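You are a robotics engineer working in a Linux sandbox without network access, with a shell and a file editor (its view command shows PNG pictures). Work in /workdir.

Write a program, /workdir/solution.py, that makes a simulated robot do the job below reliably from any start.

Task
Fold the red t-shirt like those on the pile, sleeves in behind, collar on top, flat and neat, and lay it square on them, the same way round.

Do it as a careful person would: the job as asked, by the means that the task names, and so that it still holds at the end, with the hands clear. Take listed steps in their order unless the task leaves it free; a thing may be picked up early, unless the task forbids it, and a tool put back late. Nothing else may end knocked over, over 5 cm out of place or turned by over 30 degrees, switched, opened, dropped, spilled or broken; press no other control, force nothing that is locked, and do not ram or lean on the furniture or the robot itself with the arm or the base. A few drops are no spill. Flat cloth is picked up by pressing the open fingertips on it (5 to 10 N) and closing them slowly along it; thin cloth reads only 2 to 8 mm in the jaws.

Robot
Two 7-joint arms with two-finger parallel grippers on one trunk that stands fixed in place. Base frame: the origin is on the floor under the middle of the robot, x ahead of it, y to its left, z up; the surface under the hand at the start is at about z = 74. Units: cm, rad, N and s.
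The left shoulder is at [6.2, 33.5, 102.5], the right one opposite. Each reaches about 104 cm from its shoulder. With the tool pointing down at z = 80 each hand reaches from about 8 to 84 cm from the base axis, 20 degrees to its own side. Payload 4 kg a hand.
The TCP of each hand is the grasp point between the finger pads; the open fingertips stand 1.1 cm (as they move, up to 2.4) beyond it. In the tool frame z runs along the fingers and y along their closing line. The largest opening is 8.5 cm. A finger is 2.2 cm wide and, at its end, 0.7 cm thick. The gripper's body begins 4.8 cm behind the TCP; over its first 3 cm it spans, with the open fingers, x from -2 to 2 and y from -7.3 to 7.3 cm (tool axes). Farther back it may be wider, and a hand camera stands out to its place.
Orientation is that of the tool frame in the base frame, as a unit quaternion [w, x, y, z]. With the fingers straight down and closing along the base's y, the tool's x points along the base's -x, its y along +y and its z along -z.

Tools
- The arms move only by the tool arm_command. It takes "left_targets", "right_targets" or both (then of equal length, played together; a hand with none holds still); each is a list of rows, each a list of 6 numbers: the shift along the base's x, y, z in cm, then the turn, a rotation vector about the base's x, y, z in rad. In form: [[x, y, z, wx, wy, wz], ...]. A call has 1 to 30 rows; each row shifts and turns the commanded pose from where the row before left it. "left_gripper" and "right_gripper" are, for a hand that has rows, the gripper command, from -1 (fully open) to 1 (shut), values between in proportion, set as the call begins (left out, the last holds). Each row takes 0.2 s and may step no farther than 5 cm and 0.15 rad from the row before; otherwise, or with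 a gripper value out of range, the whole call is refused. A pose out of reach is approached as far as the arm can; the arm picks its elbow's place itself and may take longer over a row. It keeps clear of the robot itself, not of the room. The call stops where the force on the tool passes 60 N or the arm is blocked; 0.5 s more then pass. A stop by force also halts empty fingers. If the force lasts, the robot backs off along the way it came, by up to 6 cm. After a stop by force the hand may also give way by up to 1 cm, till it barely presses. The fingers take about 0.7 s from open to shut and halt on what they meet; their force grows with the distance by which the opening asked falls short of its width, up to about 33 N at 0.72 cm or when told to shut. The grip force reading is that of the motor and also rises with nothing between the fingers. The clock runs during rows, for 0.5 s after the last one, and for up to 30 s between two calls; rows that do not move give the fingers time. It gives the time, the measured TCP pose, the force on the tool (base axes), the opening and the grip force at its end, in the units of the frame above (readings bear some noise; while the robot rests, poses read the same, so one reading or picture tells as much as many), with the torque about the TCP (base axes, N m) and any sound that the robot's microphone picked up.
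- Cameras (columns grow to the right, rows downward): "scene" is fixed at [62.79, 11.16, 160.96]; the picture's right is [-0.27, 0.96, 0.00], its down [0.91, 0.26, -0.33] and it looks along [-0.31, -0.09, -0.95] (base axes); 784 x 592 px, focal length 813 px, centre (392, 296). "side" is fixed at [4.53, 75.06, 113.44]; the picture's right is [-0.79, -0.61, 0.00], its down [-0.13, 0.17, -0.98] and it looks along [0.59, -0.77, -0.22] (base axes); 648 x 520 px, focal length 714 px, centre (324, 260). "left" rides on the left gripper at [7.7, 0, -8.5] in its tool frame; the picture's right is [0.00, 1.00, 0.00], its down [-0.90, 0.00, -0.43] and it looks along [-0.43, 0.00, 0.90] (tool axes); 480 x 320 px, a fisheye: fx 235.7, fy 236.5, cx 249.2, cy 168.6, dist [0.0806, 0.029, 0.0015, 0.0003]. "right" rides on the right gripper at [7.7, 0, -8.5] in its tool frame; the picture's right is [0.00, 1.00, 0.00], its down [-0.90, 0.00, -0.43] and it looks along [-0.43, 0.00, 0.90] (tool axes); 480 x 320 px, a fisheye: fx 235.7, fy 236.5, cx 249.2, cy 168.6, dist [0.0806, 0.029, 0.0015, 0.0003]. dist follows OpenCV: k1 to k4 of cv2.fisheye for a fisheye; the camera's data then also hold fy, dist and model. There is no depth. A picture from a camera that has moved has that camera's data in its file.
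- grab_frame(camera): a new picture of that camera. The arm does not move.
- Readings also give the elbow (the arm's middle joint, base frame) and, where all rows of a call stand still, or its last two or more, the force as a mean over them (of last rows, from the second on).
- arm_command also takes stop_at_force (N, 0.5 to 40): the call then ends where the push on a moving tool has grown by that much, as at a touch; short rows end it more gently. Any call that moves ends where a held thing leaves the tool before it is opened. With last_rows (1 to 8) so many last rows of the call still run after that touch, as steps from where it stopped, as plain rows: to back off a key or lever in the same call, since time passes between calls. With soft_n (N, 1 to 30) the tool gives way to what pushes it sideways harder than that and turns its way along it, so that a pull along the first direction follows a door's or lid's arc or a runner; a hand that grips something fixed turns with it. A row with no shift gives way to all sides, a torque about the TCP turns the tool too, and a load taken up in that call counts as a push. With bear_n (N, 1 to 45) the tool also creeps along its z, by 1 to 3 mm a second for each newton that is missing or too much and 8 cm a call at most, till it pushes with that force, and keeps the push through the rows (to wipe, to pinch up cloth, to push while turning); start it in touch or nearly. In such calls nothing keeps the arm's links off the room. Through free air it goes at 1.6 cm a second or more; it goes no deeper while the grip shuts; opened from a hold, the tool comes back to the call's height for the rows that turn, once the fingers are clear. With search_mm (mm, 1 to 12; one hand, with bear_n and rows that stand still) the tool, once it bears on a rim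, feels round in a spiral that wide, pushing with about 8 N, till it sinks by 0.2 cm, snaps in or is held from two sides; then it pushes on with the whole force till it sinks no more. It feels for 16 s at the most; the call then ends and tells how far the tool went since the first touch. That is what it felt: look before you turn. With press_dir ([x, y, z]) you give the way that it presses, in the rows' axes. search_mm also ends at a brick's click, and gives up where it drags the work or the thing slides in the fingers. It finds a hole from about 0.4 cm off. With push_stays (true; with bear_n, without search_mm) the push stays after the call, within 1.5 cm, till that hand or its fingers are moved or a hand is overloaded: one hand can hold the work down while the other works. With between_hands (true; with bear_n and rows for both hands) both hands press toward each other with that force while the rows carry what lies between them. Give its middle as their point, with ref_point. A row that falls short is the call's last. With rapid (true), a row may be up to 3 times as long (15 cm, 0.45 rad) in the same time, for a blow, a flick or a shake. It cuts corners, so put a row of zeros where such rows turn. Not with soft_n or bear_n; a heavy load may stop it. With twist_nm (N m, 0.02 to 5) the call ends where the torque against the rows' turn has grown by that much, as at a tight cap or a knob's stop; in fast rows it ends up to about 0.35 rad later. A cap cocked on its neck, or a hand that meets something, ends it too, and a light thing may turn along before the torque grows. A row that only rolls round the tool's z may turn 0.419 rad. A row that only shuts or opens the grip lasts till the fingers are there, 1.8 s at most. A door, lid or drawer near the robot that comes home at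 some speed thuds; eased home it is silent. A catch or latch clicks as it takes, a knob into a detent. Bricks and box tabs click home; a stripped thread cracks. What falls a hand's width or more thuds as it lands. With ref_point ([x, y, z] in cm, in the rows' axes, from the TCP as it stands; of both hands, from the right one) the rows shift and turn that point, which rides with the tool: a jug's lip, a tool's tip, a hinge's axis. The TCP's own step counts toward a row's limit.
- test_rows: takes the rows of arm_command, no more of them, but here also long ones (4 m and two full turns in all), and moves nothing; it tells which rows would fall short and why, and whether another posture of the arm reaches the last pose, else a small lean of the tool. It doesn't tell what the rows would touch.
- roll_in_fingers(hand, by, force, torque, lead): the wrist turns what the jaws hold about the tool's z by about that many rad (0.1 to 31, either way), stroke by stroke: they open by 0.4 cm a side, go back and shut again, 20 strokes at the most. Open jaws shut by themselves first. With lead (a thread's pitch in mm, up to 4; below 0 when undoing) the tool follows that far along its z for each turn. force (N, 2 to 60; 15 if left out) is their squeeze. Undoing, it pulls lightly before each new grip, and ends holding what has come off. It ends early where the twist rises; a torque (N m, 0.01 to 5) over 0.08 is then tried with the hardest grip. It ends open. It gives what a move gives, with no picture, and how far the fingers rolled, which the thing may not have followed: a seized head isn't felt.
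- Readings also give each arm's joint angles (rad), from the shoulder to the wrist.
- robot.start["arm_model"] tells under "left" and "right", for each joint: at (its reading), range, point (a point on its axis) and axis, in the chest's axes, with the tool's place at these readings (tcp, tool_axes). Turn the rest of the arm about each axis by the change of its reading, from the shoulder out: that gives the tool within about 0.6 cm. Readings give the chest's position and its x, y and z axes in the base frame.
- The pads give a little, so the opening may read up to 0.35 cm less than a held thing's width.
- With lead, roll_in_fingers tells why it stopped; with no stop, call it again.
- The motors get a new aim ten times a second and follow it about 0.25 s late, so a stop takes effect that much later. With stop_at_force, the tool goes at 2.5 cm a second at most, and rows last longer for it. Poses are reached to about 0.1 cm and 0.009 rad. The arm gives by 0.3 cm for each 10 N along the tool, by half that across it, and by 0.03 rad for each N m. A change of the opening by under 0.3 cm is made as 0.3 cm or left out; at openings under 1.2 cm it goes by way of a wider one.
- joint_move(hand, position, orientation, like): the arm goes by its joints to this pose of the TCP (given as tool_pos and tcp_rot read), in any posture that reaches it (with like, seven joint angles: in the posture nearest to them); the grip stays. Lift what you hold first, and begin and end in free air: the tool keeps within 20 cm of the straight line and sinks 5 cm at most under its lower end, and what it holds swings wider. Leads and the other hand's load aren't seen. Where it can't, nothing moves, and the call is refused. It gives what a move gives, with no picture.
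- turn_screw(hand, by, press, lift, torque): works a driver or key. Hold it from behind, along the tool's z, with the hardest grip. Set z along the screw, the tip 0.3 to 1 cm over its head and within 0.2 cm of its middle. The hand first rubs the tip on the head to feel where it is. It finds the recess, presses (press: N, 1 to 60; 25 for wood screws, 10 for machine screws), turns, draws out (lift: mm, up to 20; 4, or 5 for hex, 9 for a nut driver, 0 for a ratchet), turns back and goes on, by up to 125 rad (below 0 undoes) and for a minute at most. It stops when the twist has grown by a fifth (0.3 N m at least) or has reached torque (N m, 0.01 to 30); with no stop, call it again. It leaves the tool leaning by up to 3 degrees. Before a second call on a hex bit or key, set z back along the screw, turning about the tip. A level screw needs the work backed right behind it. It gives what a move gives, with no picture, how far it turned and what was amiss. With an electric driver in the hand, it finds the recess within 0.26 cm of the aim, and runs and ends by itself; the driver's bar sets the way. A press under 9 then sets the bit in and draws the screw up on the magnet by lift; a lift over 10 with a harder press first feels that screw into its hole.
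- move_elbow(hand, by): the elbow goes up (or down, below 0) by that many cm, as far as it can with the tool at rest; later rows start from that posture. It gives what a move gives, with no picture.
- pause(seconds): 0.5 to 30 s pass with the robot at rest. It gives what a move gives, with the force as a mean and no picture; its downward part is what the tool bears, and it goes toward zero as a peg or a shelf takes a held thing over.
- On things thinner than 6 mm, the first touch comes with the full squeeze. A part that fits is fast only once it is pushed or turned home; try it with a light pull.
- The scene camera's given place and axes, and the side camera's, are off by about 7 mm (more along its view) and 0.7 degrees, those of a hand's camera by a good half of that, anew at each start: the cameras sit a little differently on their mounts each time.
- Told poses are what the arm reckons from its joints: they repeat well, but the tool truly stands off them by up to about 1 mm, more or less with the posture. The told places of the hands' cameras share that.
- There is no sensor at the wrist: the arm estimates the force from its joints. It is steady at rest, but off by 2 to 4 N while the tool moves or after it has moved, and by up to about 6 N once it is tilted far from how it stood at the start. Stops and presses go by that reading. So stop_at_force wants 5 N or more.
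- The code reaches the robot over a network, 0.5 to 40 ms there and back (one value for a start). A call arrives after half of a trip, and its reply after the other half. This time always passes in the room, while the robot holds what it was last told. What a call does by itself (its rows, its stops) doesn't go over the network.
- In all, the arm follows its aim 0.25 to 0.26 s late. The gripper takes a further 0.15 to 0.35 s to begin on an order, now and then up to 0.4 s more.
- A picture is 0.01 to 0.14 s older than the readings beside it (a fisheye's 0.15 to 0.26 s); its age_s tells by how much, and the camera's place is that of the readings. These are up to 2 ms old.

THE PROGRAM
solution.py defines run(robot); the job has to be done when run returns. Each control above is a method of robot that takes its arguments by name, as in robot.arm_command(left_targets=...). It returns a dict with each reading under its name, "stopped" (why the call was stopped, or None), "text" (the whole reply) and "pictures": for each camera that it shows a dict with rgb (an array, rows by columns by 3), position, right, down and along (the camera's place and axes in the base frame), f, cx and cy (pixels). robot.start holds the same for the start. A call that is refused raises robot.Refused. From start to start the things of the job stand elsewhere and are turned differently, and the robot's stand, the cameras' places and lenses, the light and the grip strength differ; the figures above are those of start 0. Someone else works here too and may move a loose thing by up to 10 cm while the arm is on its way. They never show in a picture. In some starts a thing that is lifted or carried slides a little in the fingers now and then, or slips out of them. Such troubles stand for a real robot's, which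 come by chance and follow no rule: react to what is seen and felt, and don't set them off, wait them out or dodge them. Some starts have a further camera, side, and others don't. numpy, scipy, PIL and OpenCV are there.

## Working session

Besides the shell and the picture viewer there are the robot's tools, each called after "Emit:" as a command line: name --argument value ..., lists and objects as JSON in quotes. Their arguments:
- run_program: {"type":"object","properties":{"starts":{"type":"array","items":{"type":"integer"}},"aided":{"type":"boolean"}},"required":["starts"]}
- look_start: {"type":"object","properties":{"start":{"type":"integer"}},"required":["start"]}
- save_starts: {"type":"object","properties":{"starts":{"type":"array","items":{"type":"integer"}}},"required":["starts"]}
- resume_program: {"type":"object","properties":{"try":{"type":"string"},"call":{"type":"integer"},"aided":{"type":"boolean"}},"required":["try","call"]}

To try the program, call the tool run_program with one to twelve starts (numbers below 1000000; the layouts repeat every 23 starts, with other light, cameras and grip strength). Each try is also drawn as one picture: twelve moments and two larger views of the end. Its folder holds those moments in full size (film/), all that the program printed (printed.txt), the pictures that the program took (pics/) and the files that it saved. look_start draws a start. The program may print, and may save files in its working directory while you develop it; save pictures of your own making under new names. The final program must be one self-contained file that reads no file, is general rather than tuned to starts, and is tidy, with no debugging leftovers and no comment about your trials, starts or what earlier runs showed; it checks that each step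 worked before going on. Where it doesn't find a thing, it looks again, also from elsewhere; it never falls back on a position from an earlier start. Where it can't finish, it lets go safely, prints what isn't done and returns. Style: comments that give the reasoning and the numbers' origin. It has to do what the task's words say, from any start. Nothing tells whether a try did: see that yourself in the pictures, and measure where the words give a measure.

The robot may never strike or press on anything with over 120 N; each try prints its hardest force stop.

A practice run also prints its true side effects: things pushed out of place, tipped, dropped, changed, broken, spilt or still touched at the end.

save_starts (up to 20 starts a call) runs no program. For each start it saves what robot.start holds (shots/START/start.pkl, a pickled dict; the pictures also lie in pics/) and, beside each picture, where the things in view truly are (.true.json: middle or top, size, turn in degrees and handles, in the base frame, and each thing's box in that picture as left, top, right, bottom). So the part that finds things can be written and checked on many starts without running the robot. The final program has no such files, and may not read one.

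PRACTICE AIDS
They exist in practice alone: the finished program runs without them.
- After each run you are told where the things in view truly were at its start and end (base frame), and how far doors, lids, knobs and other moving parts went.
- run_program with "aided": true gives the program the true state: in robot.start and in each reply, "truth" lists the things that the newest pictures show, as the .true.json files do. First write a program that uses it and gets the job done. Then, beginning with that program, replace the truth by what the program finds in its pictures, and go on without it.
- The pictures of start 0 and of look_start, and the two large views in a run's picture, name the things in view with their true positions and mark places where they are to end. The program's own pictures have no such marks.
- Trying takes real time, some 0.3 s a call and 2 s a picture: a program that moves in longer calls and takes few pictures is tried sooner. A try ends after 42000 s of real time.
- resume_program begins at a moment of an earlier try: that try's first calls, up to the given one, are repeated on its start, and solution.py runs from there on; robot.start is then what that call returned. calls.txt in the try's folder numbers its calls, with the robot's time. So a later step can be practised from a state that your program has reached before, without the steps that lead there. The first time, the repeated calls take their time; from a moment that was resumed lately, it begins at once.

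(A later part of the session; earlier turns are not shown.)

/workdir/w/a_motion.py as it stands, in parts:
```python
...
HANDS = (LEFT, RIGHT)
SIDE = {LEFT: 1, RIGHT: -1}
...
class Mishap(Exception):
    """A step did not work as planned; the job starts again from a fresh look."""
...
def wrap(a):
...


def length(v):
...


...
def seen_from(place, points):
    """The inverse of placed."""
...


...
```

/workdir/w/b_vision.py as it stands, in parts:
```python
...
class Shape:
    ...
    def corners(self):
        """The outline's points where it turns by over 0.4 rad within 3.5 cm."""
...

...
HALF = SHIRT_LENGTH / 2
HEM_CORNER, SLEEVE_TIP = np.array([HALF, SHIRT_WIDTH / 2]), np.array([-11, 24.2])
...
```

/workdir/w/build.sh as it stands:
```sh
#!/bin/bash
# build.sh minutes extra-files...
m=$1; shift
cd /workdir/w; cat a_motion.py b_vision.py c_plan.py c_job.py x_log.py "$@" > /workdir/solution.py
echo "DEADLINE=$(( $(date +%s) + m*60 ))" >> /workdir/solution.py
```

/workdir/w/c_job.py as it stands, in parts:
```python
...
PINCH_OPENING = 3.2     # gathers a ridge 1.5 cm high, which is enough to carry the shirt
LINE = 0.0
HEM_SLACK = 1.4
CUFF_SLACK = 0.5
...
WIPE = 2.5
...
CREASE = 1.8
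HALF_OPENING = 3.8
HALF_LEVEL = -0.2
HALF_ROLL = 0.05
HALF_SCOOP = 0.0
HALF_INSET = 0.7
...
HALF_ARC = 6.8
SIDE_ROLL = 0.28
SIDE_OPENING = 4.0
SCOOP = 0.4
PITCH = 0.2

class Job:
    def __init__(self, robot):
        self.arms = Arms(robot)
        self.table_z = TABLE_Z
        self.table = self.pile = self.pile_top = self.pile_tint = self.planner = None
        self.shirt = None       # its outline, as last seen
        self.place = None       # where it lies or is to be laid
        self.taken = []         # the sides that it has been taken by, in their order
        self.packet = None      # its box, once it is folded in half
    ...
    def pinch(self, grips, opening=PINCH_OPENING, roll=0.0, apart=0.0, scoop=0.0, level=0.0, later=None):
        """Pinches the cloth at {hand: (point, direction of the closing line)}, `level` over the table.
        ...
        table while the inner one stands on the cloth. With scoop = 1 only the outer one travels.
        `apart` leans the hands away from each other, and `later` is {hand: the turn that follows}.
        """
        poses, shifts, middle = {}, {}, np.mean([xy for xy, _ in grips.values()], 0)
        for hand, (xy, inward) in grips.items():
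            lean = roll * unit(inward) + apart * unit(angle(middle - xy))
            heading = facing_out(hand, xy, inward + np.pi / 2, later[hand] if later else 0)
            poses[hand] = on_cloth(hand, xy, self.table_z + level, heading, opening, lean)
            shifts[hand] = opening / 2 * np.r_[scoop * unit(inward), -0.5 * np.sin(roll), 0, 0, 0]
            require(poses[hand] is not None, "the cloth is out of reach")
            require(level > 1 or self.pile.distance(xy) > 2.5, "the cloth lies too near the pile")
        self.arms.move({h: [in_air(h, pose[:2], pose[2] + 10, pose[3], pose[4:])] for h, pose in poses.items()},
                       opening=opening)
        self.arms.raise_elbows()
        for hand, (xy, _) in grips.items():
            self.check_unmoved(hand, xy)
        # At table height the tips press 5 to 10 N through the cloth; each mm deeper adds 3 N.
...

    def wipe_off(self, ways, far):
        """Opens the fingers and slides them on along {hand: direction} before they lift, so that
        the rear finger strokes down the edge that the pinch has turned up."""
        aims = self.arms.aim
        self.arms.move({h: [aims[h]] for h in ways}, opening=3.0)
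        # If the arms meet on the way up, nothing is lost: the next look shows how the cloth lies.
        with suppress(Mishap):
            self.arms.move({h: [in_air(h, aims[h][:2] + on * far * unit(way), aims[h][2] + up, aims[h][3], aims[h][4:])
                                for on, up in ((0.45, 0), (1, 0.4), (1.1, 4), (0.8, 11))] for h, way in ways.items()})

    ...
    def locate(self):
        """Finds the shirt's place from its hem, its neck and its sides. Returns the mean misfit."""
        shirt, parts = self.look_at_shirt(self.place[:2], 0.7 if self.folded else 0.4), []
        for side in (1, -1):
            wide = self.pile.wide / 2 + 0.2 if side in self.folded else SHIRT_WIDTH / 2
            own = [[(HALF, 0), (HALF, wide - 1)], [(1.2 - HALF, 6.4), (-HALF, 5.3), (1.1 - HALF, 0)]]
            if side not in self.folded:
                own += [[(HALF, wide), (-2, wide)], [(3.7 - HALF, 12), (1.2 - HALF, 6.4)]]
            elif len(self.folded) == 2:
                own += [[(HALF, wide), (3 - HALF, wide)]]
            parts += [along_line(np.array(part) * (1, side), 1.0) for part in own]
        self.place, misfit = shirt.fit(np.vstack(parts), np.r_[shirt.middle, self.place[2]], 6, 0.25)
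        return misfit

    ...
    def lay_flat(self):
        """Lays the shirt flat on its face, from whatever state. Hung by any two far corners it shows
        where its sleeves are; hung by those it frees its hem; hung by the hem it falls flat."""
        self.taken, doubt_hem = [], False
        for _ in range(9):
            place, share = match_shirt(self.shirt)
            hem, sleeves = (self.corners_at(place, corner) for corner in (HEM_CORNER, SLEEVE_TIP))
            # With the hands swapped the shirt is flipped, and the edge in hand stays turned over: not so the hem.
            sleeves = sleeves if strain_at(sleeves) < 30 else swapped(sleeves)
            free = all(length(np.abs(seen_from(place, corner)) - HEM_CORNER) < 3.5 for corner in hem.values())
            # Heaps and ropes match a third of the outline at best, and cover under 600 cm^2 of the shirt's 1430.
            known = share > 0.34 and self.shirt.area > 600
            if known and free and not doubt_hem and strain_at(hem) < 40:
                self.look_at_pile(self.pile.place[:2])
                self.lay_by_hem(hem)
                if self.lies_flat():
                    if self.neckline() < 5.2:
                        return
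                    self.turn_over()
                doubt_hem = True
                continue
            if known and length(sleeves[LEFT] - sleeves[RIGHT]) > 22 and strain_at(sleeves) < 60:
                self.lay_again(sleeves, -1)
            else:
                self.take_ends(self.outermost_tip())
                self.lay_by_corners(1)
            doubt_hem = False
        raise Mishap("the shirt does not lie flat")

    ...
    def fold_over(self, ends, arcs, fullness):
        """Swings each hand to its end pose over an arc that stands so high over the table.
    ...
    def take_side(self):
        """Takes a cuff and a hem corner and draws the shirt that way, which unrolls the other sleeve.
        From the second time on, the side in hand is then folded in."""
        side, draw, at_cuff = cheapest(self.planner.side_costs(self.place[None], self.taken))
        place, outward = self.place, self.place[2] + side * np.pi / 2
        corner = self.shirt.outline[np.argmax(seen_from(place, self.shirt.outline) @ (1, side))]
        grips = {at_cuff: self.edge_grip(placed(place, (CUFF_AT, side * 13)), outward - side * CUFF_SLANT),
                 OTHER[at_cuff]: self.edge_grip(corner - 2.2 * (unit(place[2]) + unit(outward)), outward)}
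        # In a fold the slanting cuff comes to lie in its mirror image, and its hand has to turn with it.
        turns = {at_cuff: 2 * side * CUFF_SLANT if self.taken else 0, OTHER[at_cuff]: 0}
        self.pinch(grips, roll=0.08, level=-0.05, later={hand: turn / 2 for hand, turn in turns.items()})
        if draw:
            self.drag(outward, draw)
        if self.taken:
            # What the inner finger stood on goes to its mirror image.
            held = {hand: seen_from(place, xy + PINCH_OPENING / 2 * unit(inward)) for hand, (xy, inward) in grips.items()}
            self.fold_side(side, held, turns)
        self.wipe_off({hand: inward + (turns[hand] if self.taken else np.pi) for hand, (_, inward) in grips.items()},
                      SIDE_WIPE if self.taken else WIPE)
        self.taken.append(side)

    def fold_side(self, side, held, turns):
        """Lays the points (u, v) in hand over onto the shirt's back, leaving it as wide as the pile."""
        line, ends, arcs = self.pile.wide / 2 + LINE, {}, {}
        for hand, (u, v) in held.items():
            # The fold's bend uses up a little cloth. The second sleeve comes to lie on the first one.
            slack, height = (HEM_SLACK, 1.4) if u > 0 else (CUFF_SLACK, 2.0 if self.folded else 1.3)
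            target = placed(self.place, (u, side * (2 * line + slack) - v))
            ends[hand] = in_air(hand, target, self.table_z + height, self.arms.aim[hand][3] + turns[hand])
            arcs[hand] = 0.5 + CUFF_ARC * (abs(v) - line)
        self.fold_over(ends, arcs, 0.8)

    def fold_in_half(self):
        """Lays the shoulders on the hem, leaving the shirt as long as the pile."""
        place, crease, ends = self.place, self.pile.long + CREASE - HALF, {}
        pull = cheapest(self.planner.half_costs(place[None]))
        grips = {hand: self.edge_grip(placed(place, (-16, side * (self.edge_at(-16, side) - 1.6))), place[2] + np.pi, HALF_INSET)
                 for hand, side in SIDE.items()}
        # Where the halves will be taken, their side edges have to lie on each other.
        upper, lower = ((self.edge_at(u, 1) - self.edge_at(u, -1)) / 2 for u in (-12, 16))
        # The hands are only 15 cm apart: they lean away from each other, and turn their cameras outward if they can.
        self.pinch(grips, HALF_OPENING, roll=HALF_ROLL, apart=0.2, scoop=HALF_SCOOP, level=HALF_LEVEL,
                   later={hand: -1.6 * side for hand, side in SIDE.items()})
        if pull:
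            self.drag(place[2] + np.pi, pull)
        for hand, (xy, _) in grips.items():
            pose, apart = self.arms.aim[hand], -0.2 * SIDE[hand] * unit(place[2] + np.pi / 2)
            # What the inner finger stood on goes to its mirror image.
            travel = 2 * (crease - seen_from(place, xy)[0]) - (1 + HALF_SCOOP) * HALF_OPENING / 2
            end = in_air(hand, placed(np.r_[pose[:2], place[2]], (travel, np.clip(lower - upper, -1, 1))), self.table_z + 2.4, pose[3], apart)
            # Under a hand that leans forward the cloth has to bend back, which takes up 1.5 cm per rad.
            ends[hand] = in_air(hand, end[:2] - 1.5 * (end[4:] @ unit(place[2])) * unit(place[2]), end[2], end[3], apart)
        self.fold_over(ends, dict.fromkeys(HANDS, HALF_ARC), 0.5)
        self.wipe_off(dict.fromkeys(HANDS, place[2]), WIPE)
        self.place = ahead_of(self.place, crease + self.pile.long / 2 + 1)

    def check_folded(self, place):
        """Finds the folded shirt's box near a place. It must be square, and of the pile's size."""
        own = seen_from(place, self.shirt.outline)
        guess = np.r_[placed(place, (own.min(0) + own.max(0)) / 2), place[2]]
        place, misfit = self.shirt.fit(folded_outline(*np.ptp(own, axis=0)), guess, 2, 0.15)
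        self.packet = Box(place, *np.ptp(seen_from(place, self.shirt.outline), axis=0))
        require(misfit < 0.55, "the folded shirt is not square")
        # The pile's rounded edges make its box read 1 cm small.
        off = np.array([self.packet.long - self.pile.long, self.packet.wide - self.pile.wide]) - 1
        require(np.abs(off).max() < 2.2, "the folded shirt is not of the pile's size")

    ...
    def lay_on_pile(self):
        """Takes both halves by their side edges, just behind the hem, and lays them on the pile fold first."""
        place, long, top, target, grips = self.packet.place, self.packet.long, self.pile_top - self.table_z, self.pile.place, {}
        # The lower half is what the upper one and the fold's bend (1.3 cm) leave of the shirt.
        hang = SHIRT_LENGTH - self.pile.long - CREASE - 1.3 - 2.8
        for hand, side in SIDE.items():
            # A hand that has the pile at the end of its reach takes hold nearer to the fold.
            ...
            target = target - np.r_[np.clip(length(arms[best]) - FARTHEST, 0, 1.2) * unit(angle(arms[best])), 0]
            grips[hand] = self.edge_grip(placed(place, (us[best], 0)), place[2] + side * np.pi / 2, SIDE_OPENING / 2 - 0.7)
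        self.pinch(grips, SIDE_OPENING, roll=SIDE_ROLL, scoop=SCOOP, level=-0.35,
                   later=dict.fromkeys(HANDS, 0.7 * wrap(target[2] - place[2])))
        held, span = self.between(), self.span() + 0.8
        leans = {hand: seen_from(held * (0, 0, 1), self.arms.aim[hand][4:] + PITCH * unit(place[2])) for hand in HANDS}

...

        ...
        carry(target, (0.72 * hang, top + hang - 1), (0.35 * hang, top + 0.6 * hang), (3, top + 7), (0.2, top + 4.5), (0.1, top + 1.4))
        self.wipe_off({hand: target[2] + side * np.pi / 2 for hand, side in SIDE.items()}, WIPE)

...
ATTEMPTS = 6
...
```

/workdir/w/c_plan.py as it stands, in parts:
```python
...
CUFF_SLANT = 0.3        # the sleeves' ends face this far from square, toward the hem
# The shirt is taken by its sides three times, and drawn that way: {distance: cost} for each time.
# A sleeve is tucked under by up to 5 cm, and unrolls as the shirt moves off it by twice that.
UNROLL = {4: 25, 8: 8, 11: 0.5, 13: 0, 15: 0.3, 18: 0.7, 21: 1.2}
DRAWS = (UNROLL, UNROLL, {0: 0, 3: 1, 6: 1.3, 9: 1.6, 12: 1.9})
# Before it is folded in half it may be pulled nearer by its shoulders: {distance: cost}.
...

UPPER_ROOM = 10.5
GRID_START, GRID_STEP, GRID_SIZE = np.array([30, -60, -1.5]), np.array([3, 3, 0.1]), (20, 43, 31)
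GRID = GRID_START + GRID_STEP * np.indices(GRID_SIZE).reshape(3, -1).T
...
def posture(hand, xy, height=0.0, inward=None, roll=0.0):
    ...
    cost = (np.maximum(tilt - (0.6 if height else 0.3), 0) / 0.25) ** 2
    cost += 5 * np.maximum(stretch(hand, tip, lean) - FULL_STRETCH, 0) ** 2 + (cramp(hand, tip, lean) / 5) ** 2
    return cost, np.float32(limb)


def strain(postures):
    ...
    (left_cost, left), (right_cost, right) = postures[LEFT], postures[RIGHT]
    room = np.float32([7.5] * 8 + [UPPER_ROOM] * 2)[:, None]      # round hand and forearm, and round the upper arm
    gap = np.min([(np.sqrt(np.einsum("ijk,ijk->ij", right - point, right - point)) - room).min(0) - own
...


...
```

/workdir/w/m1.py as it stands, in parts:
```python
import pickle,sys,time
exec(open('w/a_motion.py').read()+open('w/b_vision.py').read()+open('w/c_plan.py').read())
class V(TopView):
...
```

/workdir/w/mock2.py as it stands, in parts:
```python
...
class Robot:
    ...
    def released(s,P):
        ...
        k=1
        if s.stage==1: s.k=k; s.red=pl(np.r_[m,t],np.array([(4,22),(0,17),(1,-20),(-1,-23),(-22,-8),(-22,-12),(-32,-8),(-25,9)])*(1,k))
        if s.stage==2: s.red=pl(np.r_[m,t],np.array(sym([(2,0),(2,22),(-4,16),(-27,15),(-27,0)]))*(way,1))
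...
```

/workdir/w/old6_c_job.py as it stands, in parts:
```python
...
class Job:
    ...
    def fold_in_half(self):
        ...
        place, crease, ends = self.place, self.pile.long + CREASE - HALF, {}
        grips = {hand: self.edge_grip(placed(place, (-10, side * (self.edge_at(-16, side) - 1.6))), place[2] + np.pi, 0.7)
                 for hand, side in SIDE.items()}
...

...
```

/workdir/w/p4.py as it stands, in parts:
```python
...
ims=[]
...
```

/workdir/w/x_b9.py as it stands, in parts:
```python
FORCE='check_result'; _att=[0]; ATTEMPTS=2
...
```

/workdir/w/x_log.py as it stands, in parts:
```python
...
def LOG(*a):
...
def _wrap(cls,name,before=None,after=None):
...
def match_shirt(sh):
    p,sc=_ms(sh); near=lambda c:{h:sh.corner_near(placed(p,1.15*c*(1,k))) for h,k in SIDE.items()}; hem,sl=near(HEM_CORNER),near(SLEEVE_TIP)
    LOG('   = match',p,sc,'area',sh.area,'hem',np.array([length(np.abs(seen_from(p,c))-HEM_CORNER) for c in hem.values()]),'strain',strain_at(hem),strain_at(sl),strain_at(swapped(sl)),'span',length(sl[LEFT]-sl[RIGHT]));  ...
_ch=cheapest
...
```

View /workdir/w/s.png

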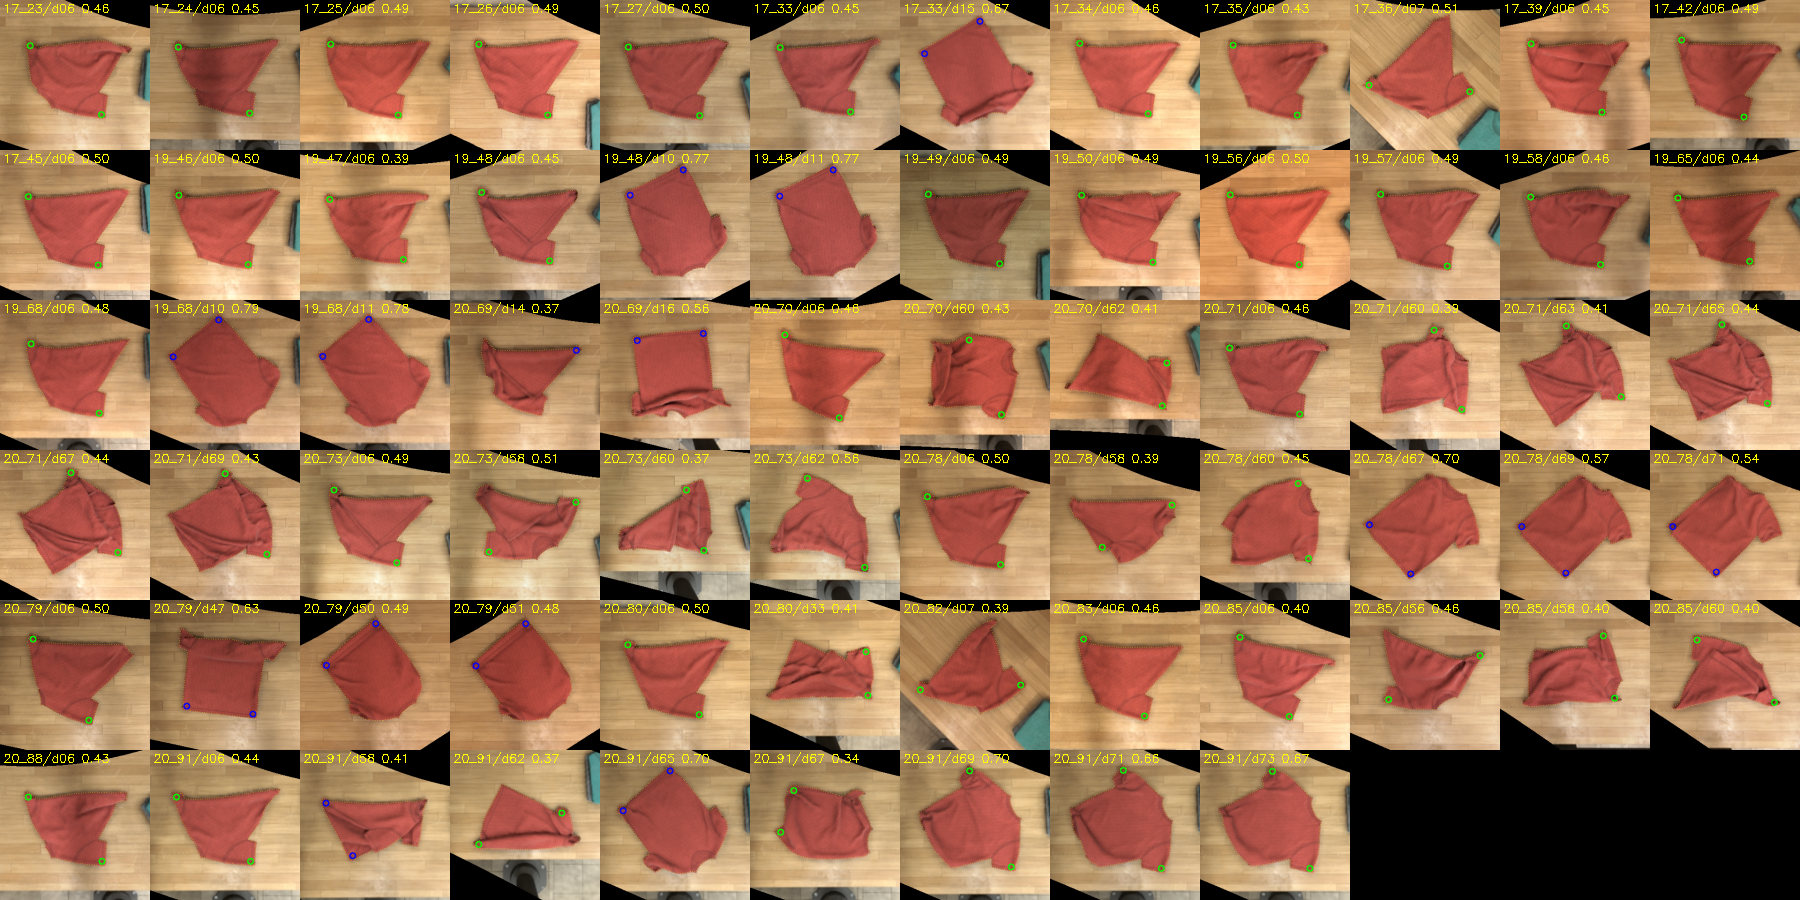

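```bash
cd /workdir/w; python3 - <<'EOF'
def sub(s,a,b):
    assert a in s,a
    return s.replace(a,b,1)
C=open('c_job.py').read()
C=sub(C,'free = all(length(np.abs(seen_from(place, corner)) - HEM_CORNER) < 3.5 for corner in hem.values())','free = all(length(seen_from(place, hem[hand]) - HEM_CORNER * (1, side)) < 4.2 for hand, side in SIDE.items())')
open('c_job.py','w').write(C)
P=open('c_plan.py').read()
P=sub(P,'cost += 5 * np.max','cost += KS * np.max'); P=sub(P,'UPPER_ROOM = 10.5','UPPER_ROOM = 10.5\nKS = 5')
open('c_plan.py','w').write(P)
X=open('x_log.py').read()
X=sub(X,'[length(np.abs(seen_from(p,c))-HEM_CORNER) for c in hem.values()]','[length(seen_from(p,hem[h])-HEM_CORNER*(1,k)) for h,k in SIDE.items()]')
open('x_log.py','w').write(X)
EOF
(python3 p3.py "UPPER_ROOM=7.5;KS=5" 13 19 1 14 > /tmp/a; python3 p3.py "UPPER_ROOM=8.5;KS=3" 13 19 1 14 >> /tmp/a) & python3 p3.py "UPPER_ROOM=7.5;KS=3" 13 19 1 14 > /tmp/b;  python3 p3.py "UPPER_ROOM=0;KS=5" 13 19 1 14 >> /tmp/b; wait; cat /tmp/a /tmp/b; python3 p4.py 13:66,-30,-0.4:72,-16,-0.4:65,-33,-0.4 19:54,30,1.2:64,26,1.2:54,30,1.2 1:57,24,1.1
```

```text
13 [ 66.  -30.   -0.4] room 12.8 lay 13.8 (1,18,'left') [39.5] p0.6 (-1,21,'left') [19.3] p5.7 (1,0,'left') [12.9] p0.4 pull 16 [11.3] 4s
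19 [60.  27.   0.8] room 6.0 lay 10.2 (1,11,'right') [27.6] p2.0 (-1,15,'right') [13.7] p0.0 (1,3,'right') [7.] p0.0 pull 20 [4.6] 4s
1 [63.  24.   0.7] room 0.6 lay 6.4 (1,11,'right') [13.6] p2.0 (-1,15,'right') [8.6] p0.0 (1,3,'right') [5.1] p0.0 pull 20 [3.7] 4s
14 [57. 21.  1.] room 0.3 lay 1.5 (-1,13,'right') [5.1] p0.0 (1,13,'right') [3.3] p0.0 (-1,0,'right') [2.7] p0.0 pull 20 [2.5] 4s
MB 130
13 [ 66.  -30.   -0.4] room 12.8 lay 12.6 (1,18,'left') [40.9] p0.6 (-1,21,'left') [19.1] p5.7 (1,0,'left') [12.6] p0.4 pull 16 [11.] 4s
19 [60.  27.   0.8] room 6.0 lay 10.2 (1,11,'right') [31.9] p4.3 (-1,18,'right') [14.8] p0.0 (1,6,'right') [6.8] p0.0 pull 20 [4.6] 4s
1 [57.  27.   1.1] room 2.4 lay 8.7 (-1,13,'right') [10.5] p0.1 (1,13,'right') [8.3] p0.0 (-1,0,'right') [5.9] p0.2 pull 20 [5.3] 5s
14 [57. 21.  1.] room 0.3 lay 1.5 (-1,13,'right') [5.1] p0.0 (1,13,'right') [3.3] p0.0 (-1,0,'right') [2.7] p0.0 pull 20 [2.5] 6s
MB 130
13 [ 66.  -30.   -0.4] room 12.8 lay 12.6 (1,18,'left') [39.2] p0.6 (-1,21,'left') [19.] p5.7 (1,0,'left') [12.6] p0.4 pull 16 [11.] 4s
19 [60.  27.   0.8] room 6.0 lay 10.2 (1,11,'right') [27.6] p2.0 (-1,15,'right') [13.7] p0.0 (1,3,'right') [7.] p0.0 pull 20 [4.6] 4s
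1 [63.  24.   0.7] room 0.6 lay 6.4 (1,11,'right') [13.6] p2.0 (-1,15,'right') [8.6] p0.0 (1,3,'right') [5.] p0.0 pull 20 [3.7] 4s
14 [57. 21.  1.] room 0.3 lay 1.5 (-1,13,'right') [5.1] p0.0 (1,13,'right') [3.3] p0.0 (-1,0,'right') [2.7] p0.0 pull 20 [2.5] 4s
MB 130
13 [ 66.  -30.   -0.4] room 12.8 lay 13.8 (1,15,'left') [34.] p0.6 (-1,18,'left') [17.7] p1.6 (1,0,'left') [12.9] p0.4 pull 16 [11.3] 4s
19 [60.  27.   0.7] room 4.2 lay 8.0 (1,11,'right') [17.8] p0.0 (-1,13,'right') [10.8] p0.0 (1,0,'right') [5.5] p0.0 pull 16 [4.8] 4s
1 [63.  24.   0.7] room 0.6 lay 6.4 (1,11,'right') [9.2] p0.0 (-1,13,'right') [6.2] p0.0 (1,0,'right') [3.9] p0.0 pull 20 [3.8] 4s
14 [57. 21.  1.] room 0.3 lay 1.5 (-1,13,'right') [5.1] p0.0 (1,13,'right') [3.3] p0.0 (-1,0,'right') [2.7] p0.0 pull 20 [2.5] 4s
MB 130
```

View /workdir/w/s.png

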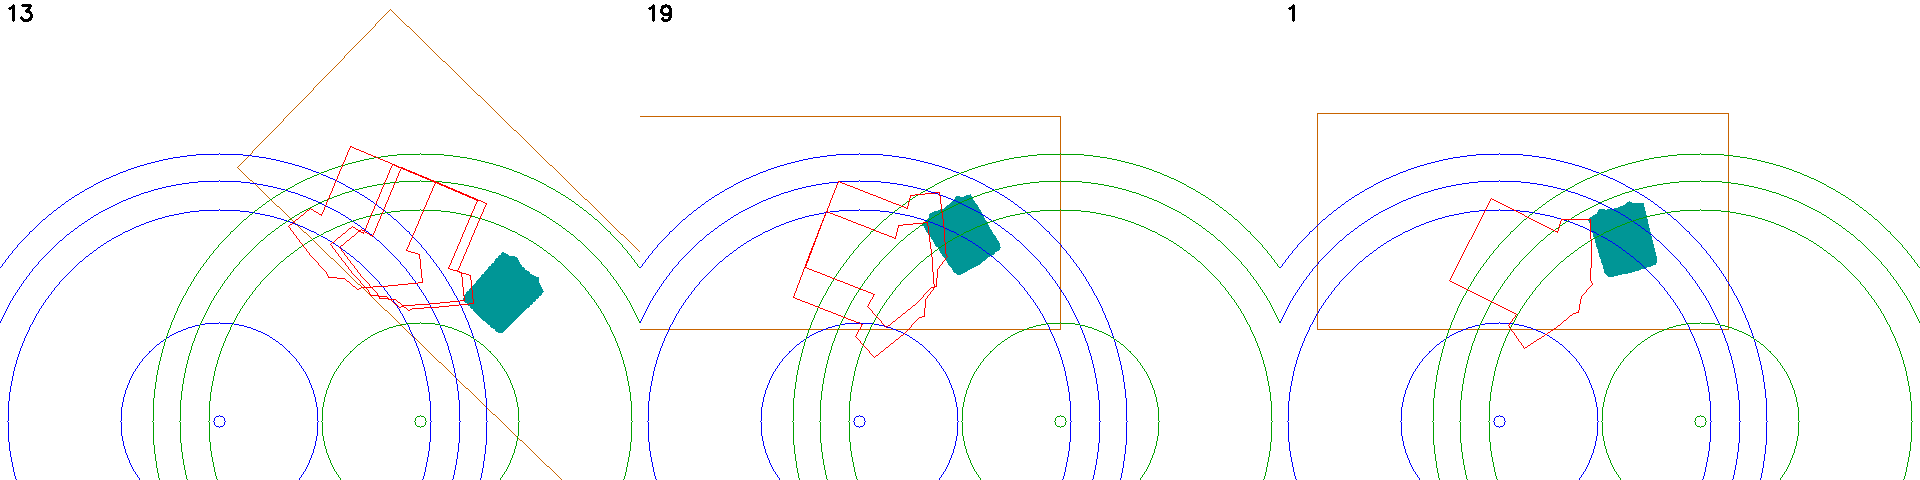

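```bash
cd /workdir; grep -h '^{"' runs/020_start70/log.txt | cut -c1-1500; cd w; python3 - <<'EOF'
def sub(s,a,b):
    assert a in s,a
    return s.replace(a,b,1)
def between(s,a,b,new):
    i=s.index(a); j=s.index(b,i); return s[:i]+new+s[j:]
P=open('c_plan.py').read()
P=sub(P,'cost += KS * np.max','cost += 5 * np.max'); P=sub(P,'UPPER_ROOM = 10.5\nKS = 5\n',''); P=sub(P,'[UPPER_ROOM] * 2','[6] * 2')
P=sub(P,'''DRAWS = (UNROLL''','''DRAWS = (UNROLL''')
P=sub(P,'''# The shirt is taken by its sides three''','''PACKET_ROLL = 0.28      # the lean that sets one finger on the folded shirt (1 cm up) and one beside it, 4 cm off
# The shirt is taken by its sides three''')
P=sub(P,'SIDE_ROLL','PACKET_ROLL')
open('c_plan.py','w').write(P)
C=open('c_job.py').read()
C=between(C,'LINE = 0.0','class Job','''CREASE = 1.8            # the cloth that goes into the half fold's bend, on the collar's side of it
FARTHEST = 100.5        # from its shoulder a hand reaches this far over the pile


''')
C=sub(C,'def wipe_off(self, ways, far):','def wipe_off(self, ways, far=2.5):')
C=sub(C,'SIDE_WIPE if self.taken else WIPE','3.5 if self.taken else 2.5')
C=sub(C,'self.pile.wide / 2 + LINE','self.pile.wide / 2')
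C=sub(C,'(HEM_SLACK, 1.4) if u > 0 else (CUFF_SLACK, ','(1.4, 1.4) if u > 0 else (0.5, ')
C=sub(C,'CUFF_ARC * (abs(v) - line)','0.6 * (abs(v) - line)      # well inside the cloth\'s own arc, so that nothing pulls')
C=sub(C,'np.pi, HALF_INSET)','np.pi, 0.7)')
C=sub(C,'''        self.pinch(grips, HALF_OPENING, roll=HALF_ROLL, apart=0.2, scoop=HALF_SCOOP, level=HALF_LEVEL,
                   later={hand: -1.6 * side for hand, side in SIDE.items()})''','''        self.pinch(grips, opening, roll=0.05, apart=0.2, level=-0.2, later={hand: -1.6 * side for hand, side in SIDE.items()})''')
C=sub(C,'''        place, crease, ends = self.place, self.pile.long + CREASE - HALF, {}
''','''        place, crease, ends = self.place, self.pile.long + CREASE - HALF, {}
        opening = 3.8       # wider than for one layer: the shoulders are four
''')
C=sub(C,'(1 + HALF_SCOOP) * HALF_OPENING / 2','opening / 2')
C=sub(C,'''        self.fold_over(ends, dict.fromkeys(HANDS, HALF_ARC), 0.5)
        self.wipe_off(dict.fromkeys(HANDS, place[2]), WIPE)''','''        # A low, flat arc rolls the upper half over without dragging the lower one along.
        self.fold_over(ends, dict.fromkeys(HANDS, 6.8), 0.5)
        self.wipe_off(dict.fromkeys(HANDS, place[2]))''')
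C=sub(C,'SIDE_OPENING / 2 - 0.7','1.3')
C=sub(C,'''        self.pinch(grips, SIDE_OPENING, roll=SIDE_ROLL, scoop=SCOOP, level=-0.35,
                   later=dict.fromkeys(HANDS, 0.7 * wrap(target[2] - place[2])))''','''        # The outer finger stands on the table 0.7 cm beside the edge and scoops all layers up.
        self.pinch(grips, 4.0, roll=PACKET_ROLL, scoop=0.4, level=-0.35, later=dict.fromkeys(HANDS, 0.7 * wrap(target[2] - place[2])))''')
C=sub(C,'+ PITCH * unit','+ 0.2 * unit')
C=sub(C,'for hand, side in SIDE.items()}, WIPE)','for hand, side in SIDE.items()})')
C=sub(C,'misfit < 0.55,','misfit < 0.5,')
open('c_job.py','w').write(C)
EOF
grep -n '[A-Z]\{4,\}_\?[A-Z]*' -o c_job.py | cut -d: -f2 | sort | uniq -c | tr '\n' ' '
cat > x_b10.py <<'EOF'
SOFT=(); FORCE=None; FAKE=[]; TIPK=0; _att=[0]; ATTEMPTS=3
_wrap(Job,'attempt',before=lambda s:(_att.__setitem__(0,_att[0]+1),LOG('#### attempt',_att[0])))
def _force(name,cond=lambda s:True):
    def f(s,r,*a,**k):
        if FORCE==name and _att[0]==1 and cond(s): raise Mishap('forced')
    return f
_wrap(Job,'check_result',after=_force('result'))
_wrap(Job,'take_side',after=_force('fold1',lambda s:len(s.taken)==2))
_wrap(Job,'take_side',after=_force('fold2',lambda s:len(s.taken)==3))
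_wrap(Job,'check_packet',after=_force('packet'))
_nl=Job.neckline
Job.neckline=lambda s:(_nl(s),FAKE.pop())[1] if FAKE else _nl(s)
_ot=Job.outermost_tip
def _tip(s):
    global TIPK
    t=_ot(s)
    if TIPK:
        c=s.shirt.corners(); i=int(np.argmin(length(c-t))); t=c[(i+TIPK)%len(c)]; TIPK=0
    return t
Job.outermost_tip=_tip
VARIANTS={0:dict(FORCE='result'),3:dict(FAKE=[9]),5:dict(TIPK=1),6:dict(TIPK=2),7:dict(TIPK=-1),8:dict(FORCE='fold1'),12:dict(FORCE='packet'),15:dict(FORCE='fold2')}
EOF
cat > /tmp/fixmock.py <<'EOF'
s=open('/workdir/w/mock2.py').read()
s=s.replace("np.array([(4,22),(0,17),(1,-20),(-1,-23),(-22,-8),(-22,-12),(-32,-8),(-25,9)])*(1,k)","np.array([(4,22),(0,17),(1,-20),(-1,-23),(-19.5,-5),(-20.5,-10.5),(-30,-8),(-25,9)])*(1,k)")
open('/workdir/w/mock2.py','w').write(s)
EOF
./build.sh 60; (python3 mock2.py 13 > /tmp/a 2>&1) & python3 mock2.py 19 > /tmp/b 2>&1; wait; cat /tmp/a /tmp/b | cut -c1-700; grep -h '= match\|MISHAP' /tmp/mock/13/log.txt /tmp/mock/19/log.txt | head -30
```

```text
{"red": {"name": "red t-shirt", "centre": [65.8, -8.8, 79.4], "corners": [[53.6, -3.1, 80.0], [59.4, -19.8, 80.4], [78.9, -14.7, 78.1], [74.5, 2.2, 79.8]], "top_z": 81.8, "own_corners": [[71.7, -1.5, 79.1], [74.1, -9.4, 79.1], [67.0, -6.0, 79.1], [65.8, -9.3, 78.6]], "lies_open": 0.29, "neck": [76.9, -5.6, 78.3]}, "teal": {"name": "folded teal t-shirt", "centre": [66.9, -8.1, 77.1], "size": [18.9, 22.9, 2.1], "yaw": -75.0, "tilt": 0, "foot_top_z": [76.1, 78.2]}, "grey": {"name": "folded grey t-shirt", "centre": [67.9, -6.8, 75.0], "size": [18.9, 22.9, 2.1], "yaw": -77.0, "tilt": 0, "foot_top_z": [73.8, 76.2]}}
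      2 ATTEMPTS       2 CAMERA       3 CORNER       3 CREASE       1 CUFF_AT       2 CUFF_SLANT       1 DRAWS       3 FARTHEST      16 HALF      18 HANDS      16 LEFT       5 NEAR_END       7 OTHER       1 PACKET_ROLL       5 PINCH_OPENING      17 RIGHT       2 SHIRT_LENGTH       2 SHIRT_WIDTH       4 SHOULDER      13 SIDE       2 SLEEVE_TIP       1 TABLE_Z ve({h: [in_air(h, aims[h][:2], self.table_z + 14, aims[h][3], aims[h][4:])] for h in low})
    ~~~~~~~~~~~~~~^^^^^^^^^^^^^^^^^^^^^^^^^^^^^^^^^^^^^^^^^^^^^^^^^^^^^^^^^^^^^^^^^^^^^^^^^^^^^^^^^^^^^^^^
  File "/workdir/solution.py", line 265, in move
    total = len(sent[hand]) - 1
                     ^^^^
UnboundLocalError: cannot access local variable 'hand' where it is not associated with a value

13 st 0 aw 0 stretch=64.5@put_down -near=-51.01@put_down j6=1.83@put_down -low=-29.9@put_down -gap=-42.77@put_down outside=42.47@put_down -sing=-39.27@put_down j7=0.27@put_down
ve({h: [in_air(h, aims[h][:2], self.table_z + 14, aims[h][3], aims[h][4:])] for h in low})
    ~~~~~~~~~~~~~~^^^^^^^^^^^^^^^^^^^^^^^^^^^^^^^^^^^^^^^^^^^^^^^^^^^^^^^^^^^^^^^^^^^^^^^^^^^^^^^^^^^^^^^^
  File "/workdir/solution.py", line 265, in move
    total = len(sent[hand]) - 1
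                     ^^^^
UnboundLocalError: cannot access local variable 'hand' where it is not associated with a value

19 st 0 aw 0 stretch=68.79@put_down -near=-51.14@put_down j6=1.9@put_down -low=-29.9@put_down outside=-0.01@put_down -gap=-35.75@put_down -sing=-39.03@put_down j7=0.27@put_down
```

```bash
cd /workdir/w; sed -i 's/        total = len(sent\[hand\]) - 1/        total = max(map(len, rows.values()), default=0)/' a_motion.py; ./build.sh 60; (python3 mock2.py 13 > /tmp/a 2>&1) & python3 mock2.py 19 > /tmp/b 2>&1; wait; cat /tmp/a /tmp/b | cut -c1-700; grep -h '= match\|MISHAP' /tmp/mock/13/log.txt /tmp/mock/19/log.txt | head -30
```

```text
Done: the red shirt lies folded on the pile.
13 st 8 aw 70 stretch=72.73@lay_by_he -near=-33.15@fold_in_h j6=1.98@lay_by_he -low=-2.38@lay_by_he -gap=-11.56@take_side -sing=-35.86@lay_by_he outside=42.47@put_down j7=2.54@lay_by_co [69.0,-33.0,0.7] cost 0.09 1.07 [66.0,-33.0,1.0] cost 0.38 0.72 [66.0,-30.0,-0.4] cost 9.27 54.0 (1,15,'left') 34.01 (-1,18,'left') 20.39 (1,0,'left') 12.93 16 11.12
Done: the red shirt lies folded on the pile.
19 st 8 aw 75 stretch=71.01@take_side -near=-32.96@fold_in_h j6=1.98@lay_by_he -low=-4.53@lay_by_he outside=5.03@take_side -gap=-13.09@fold_in_h -sing=-34.99@lay_by_he j7=1.7@take_side [60.0,39.0,0.0] cost 0.07 0.72 [63.0,36.0,-0.2] cost 0.05 0.7 [60.0,27.0,0.7] cost 3.72 37.1 (1,11,'right') 25.03 (-1,15,'right') 16.37 (1,0,'right') 7.9 16 5.4
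MISHAP touch
MISHAP touch
   = match [57.41, -29.39, -3.07] 0.24 area 348.96 hem [21.71, 30.42] strain 15.03 445.95 1.48 span 26.43
   = match [73.96, -26.02, 0.0] 0.37 area 844.52 hem [26.44, 0.67] strain 1.19 0.0 112.19 span 45.21
   = match [60.15, -42.52, 0.98] 0.56 area 944.56 hem [0.16, 1.78] strain 0.0 0.0 1314.81 span 42.23
MISHAP touch
MISHAP touch
   = match [56.41, 56.25, -1.54] 0.22 area 346.2 hem [2.41, 15.63] strain 1.52 7.22 899.98 span 16.55
   = match [67.88, 40.66, -0.7] 0.34 area 845.92 hem [26.58, 1.56] strain 0.33 0.0 1962.91 span 45.0
   = match [52.94, 38.04, -0.21] 0.56 area 943.8 hem [0.76, 0.64] strain 0.1 0.0 230.9 span 42.31
```

```bash
cd /workdir/w; for f in a_motion b_vision c_plan c_job; do cp $f.py old8_$f.py; done; ./build.sh 210 x_var.py x_b10.py
```

```text
(no output)
```

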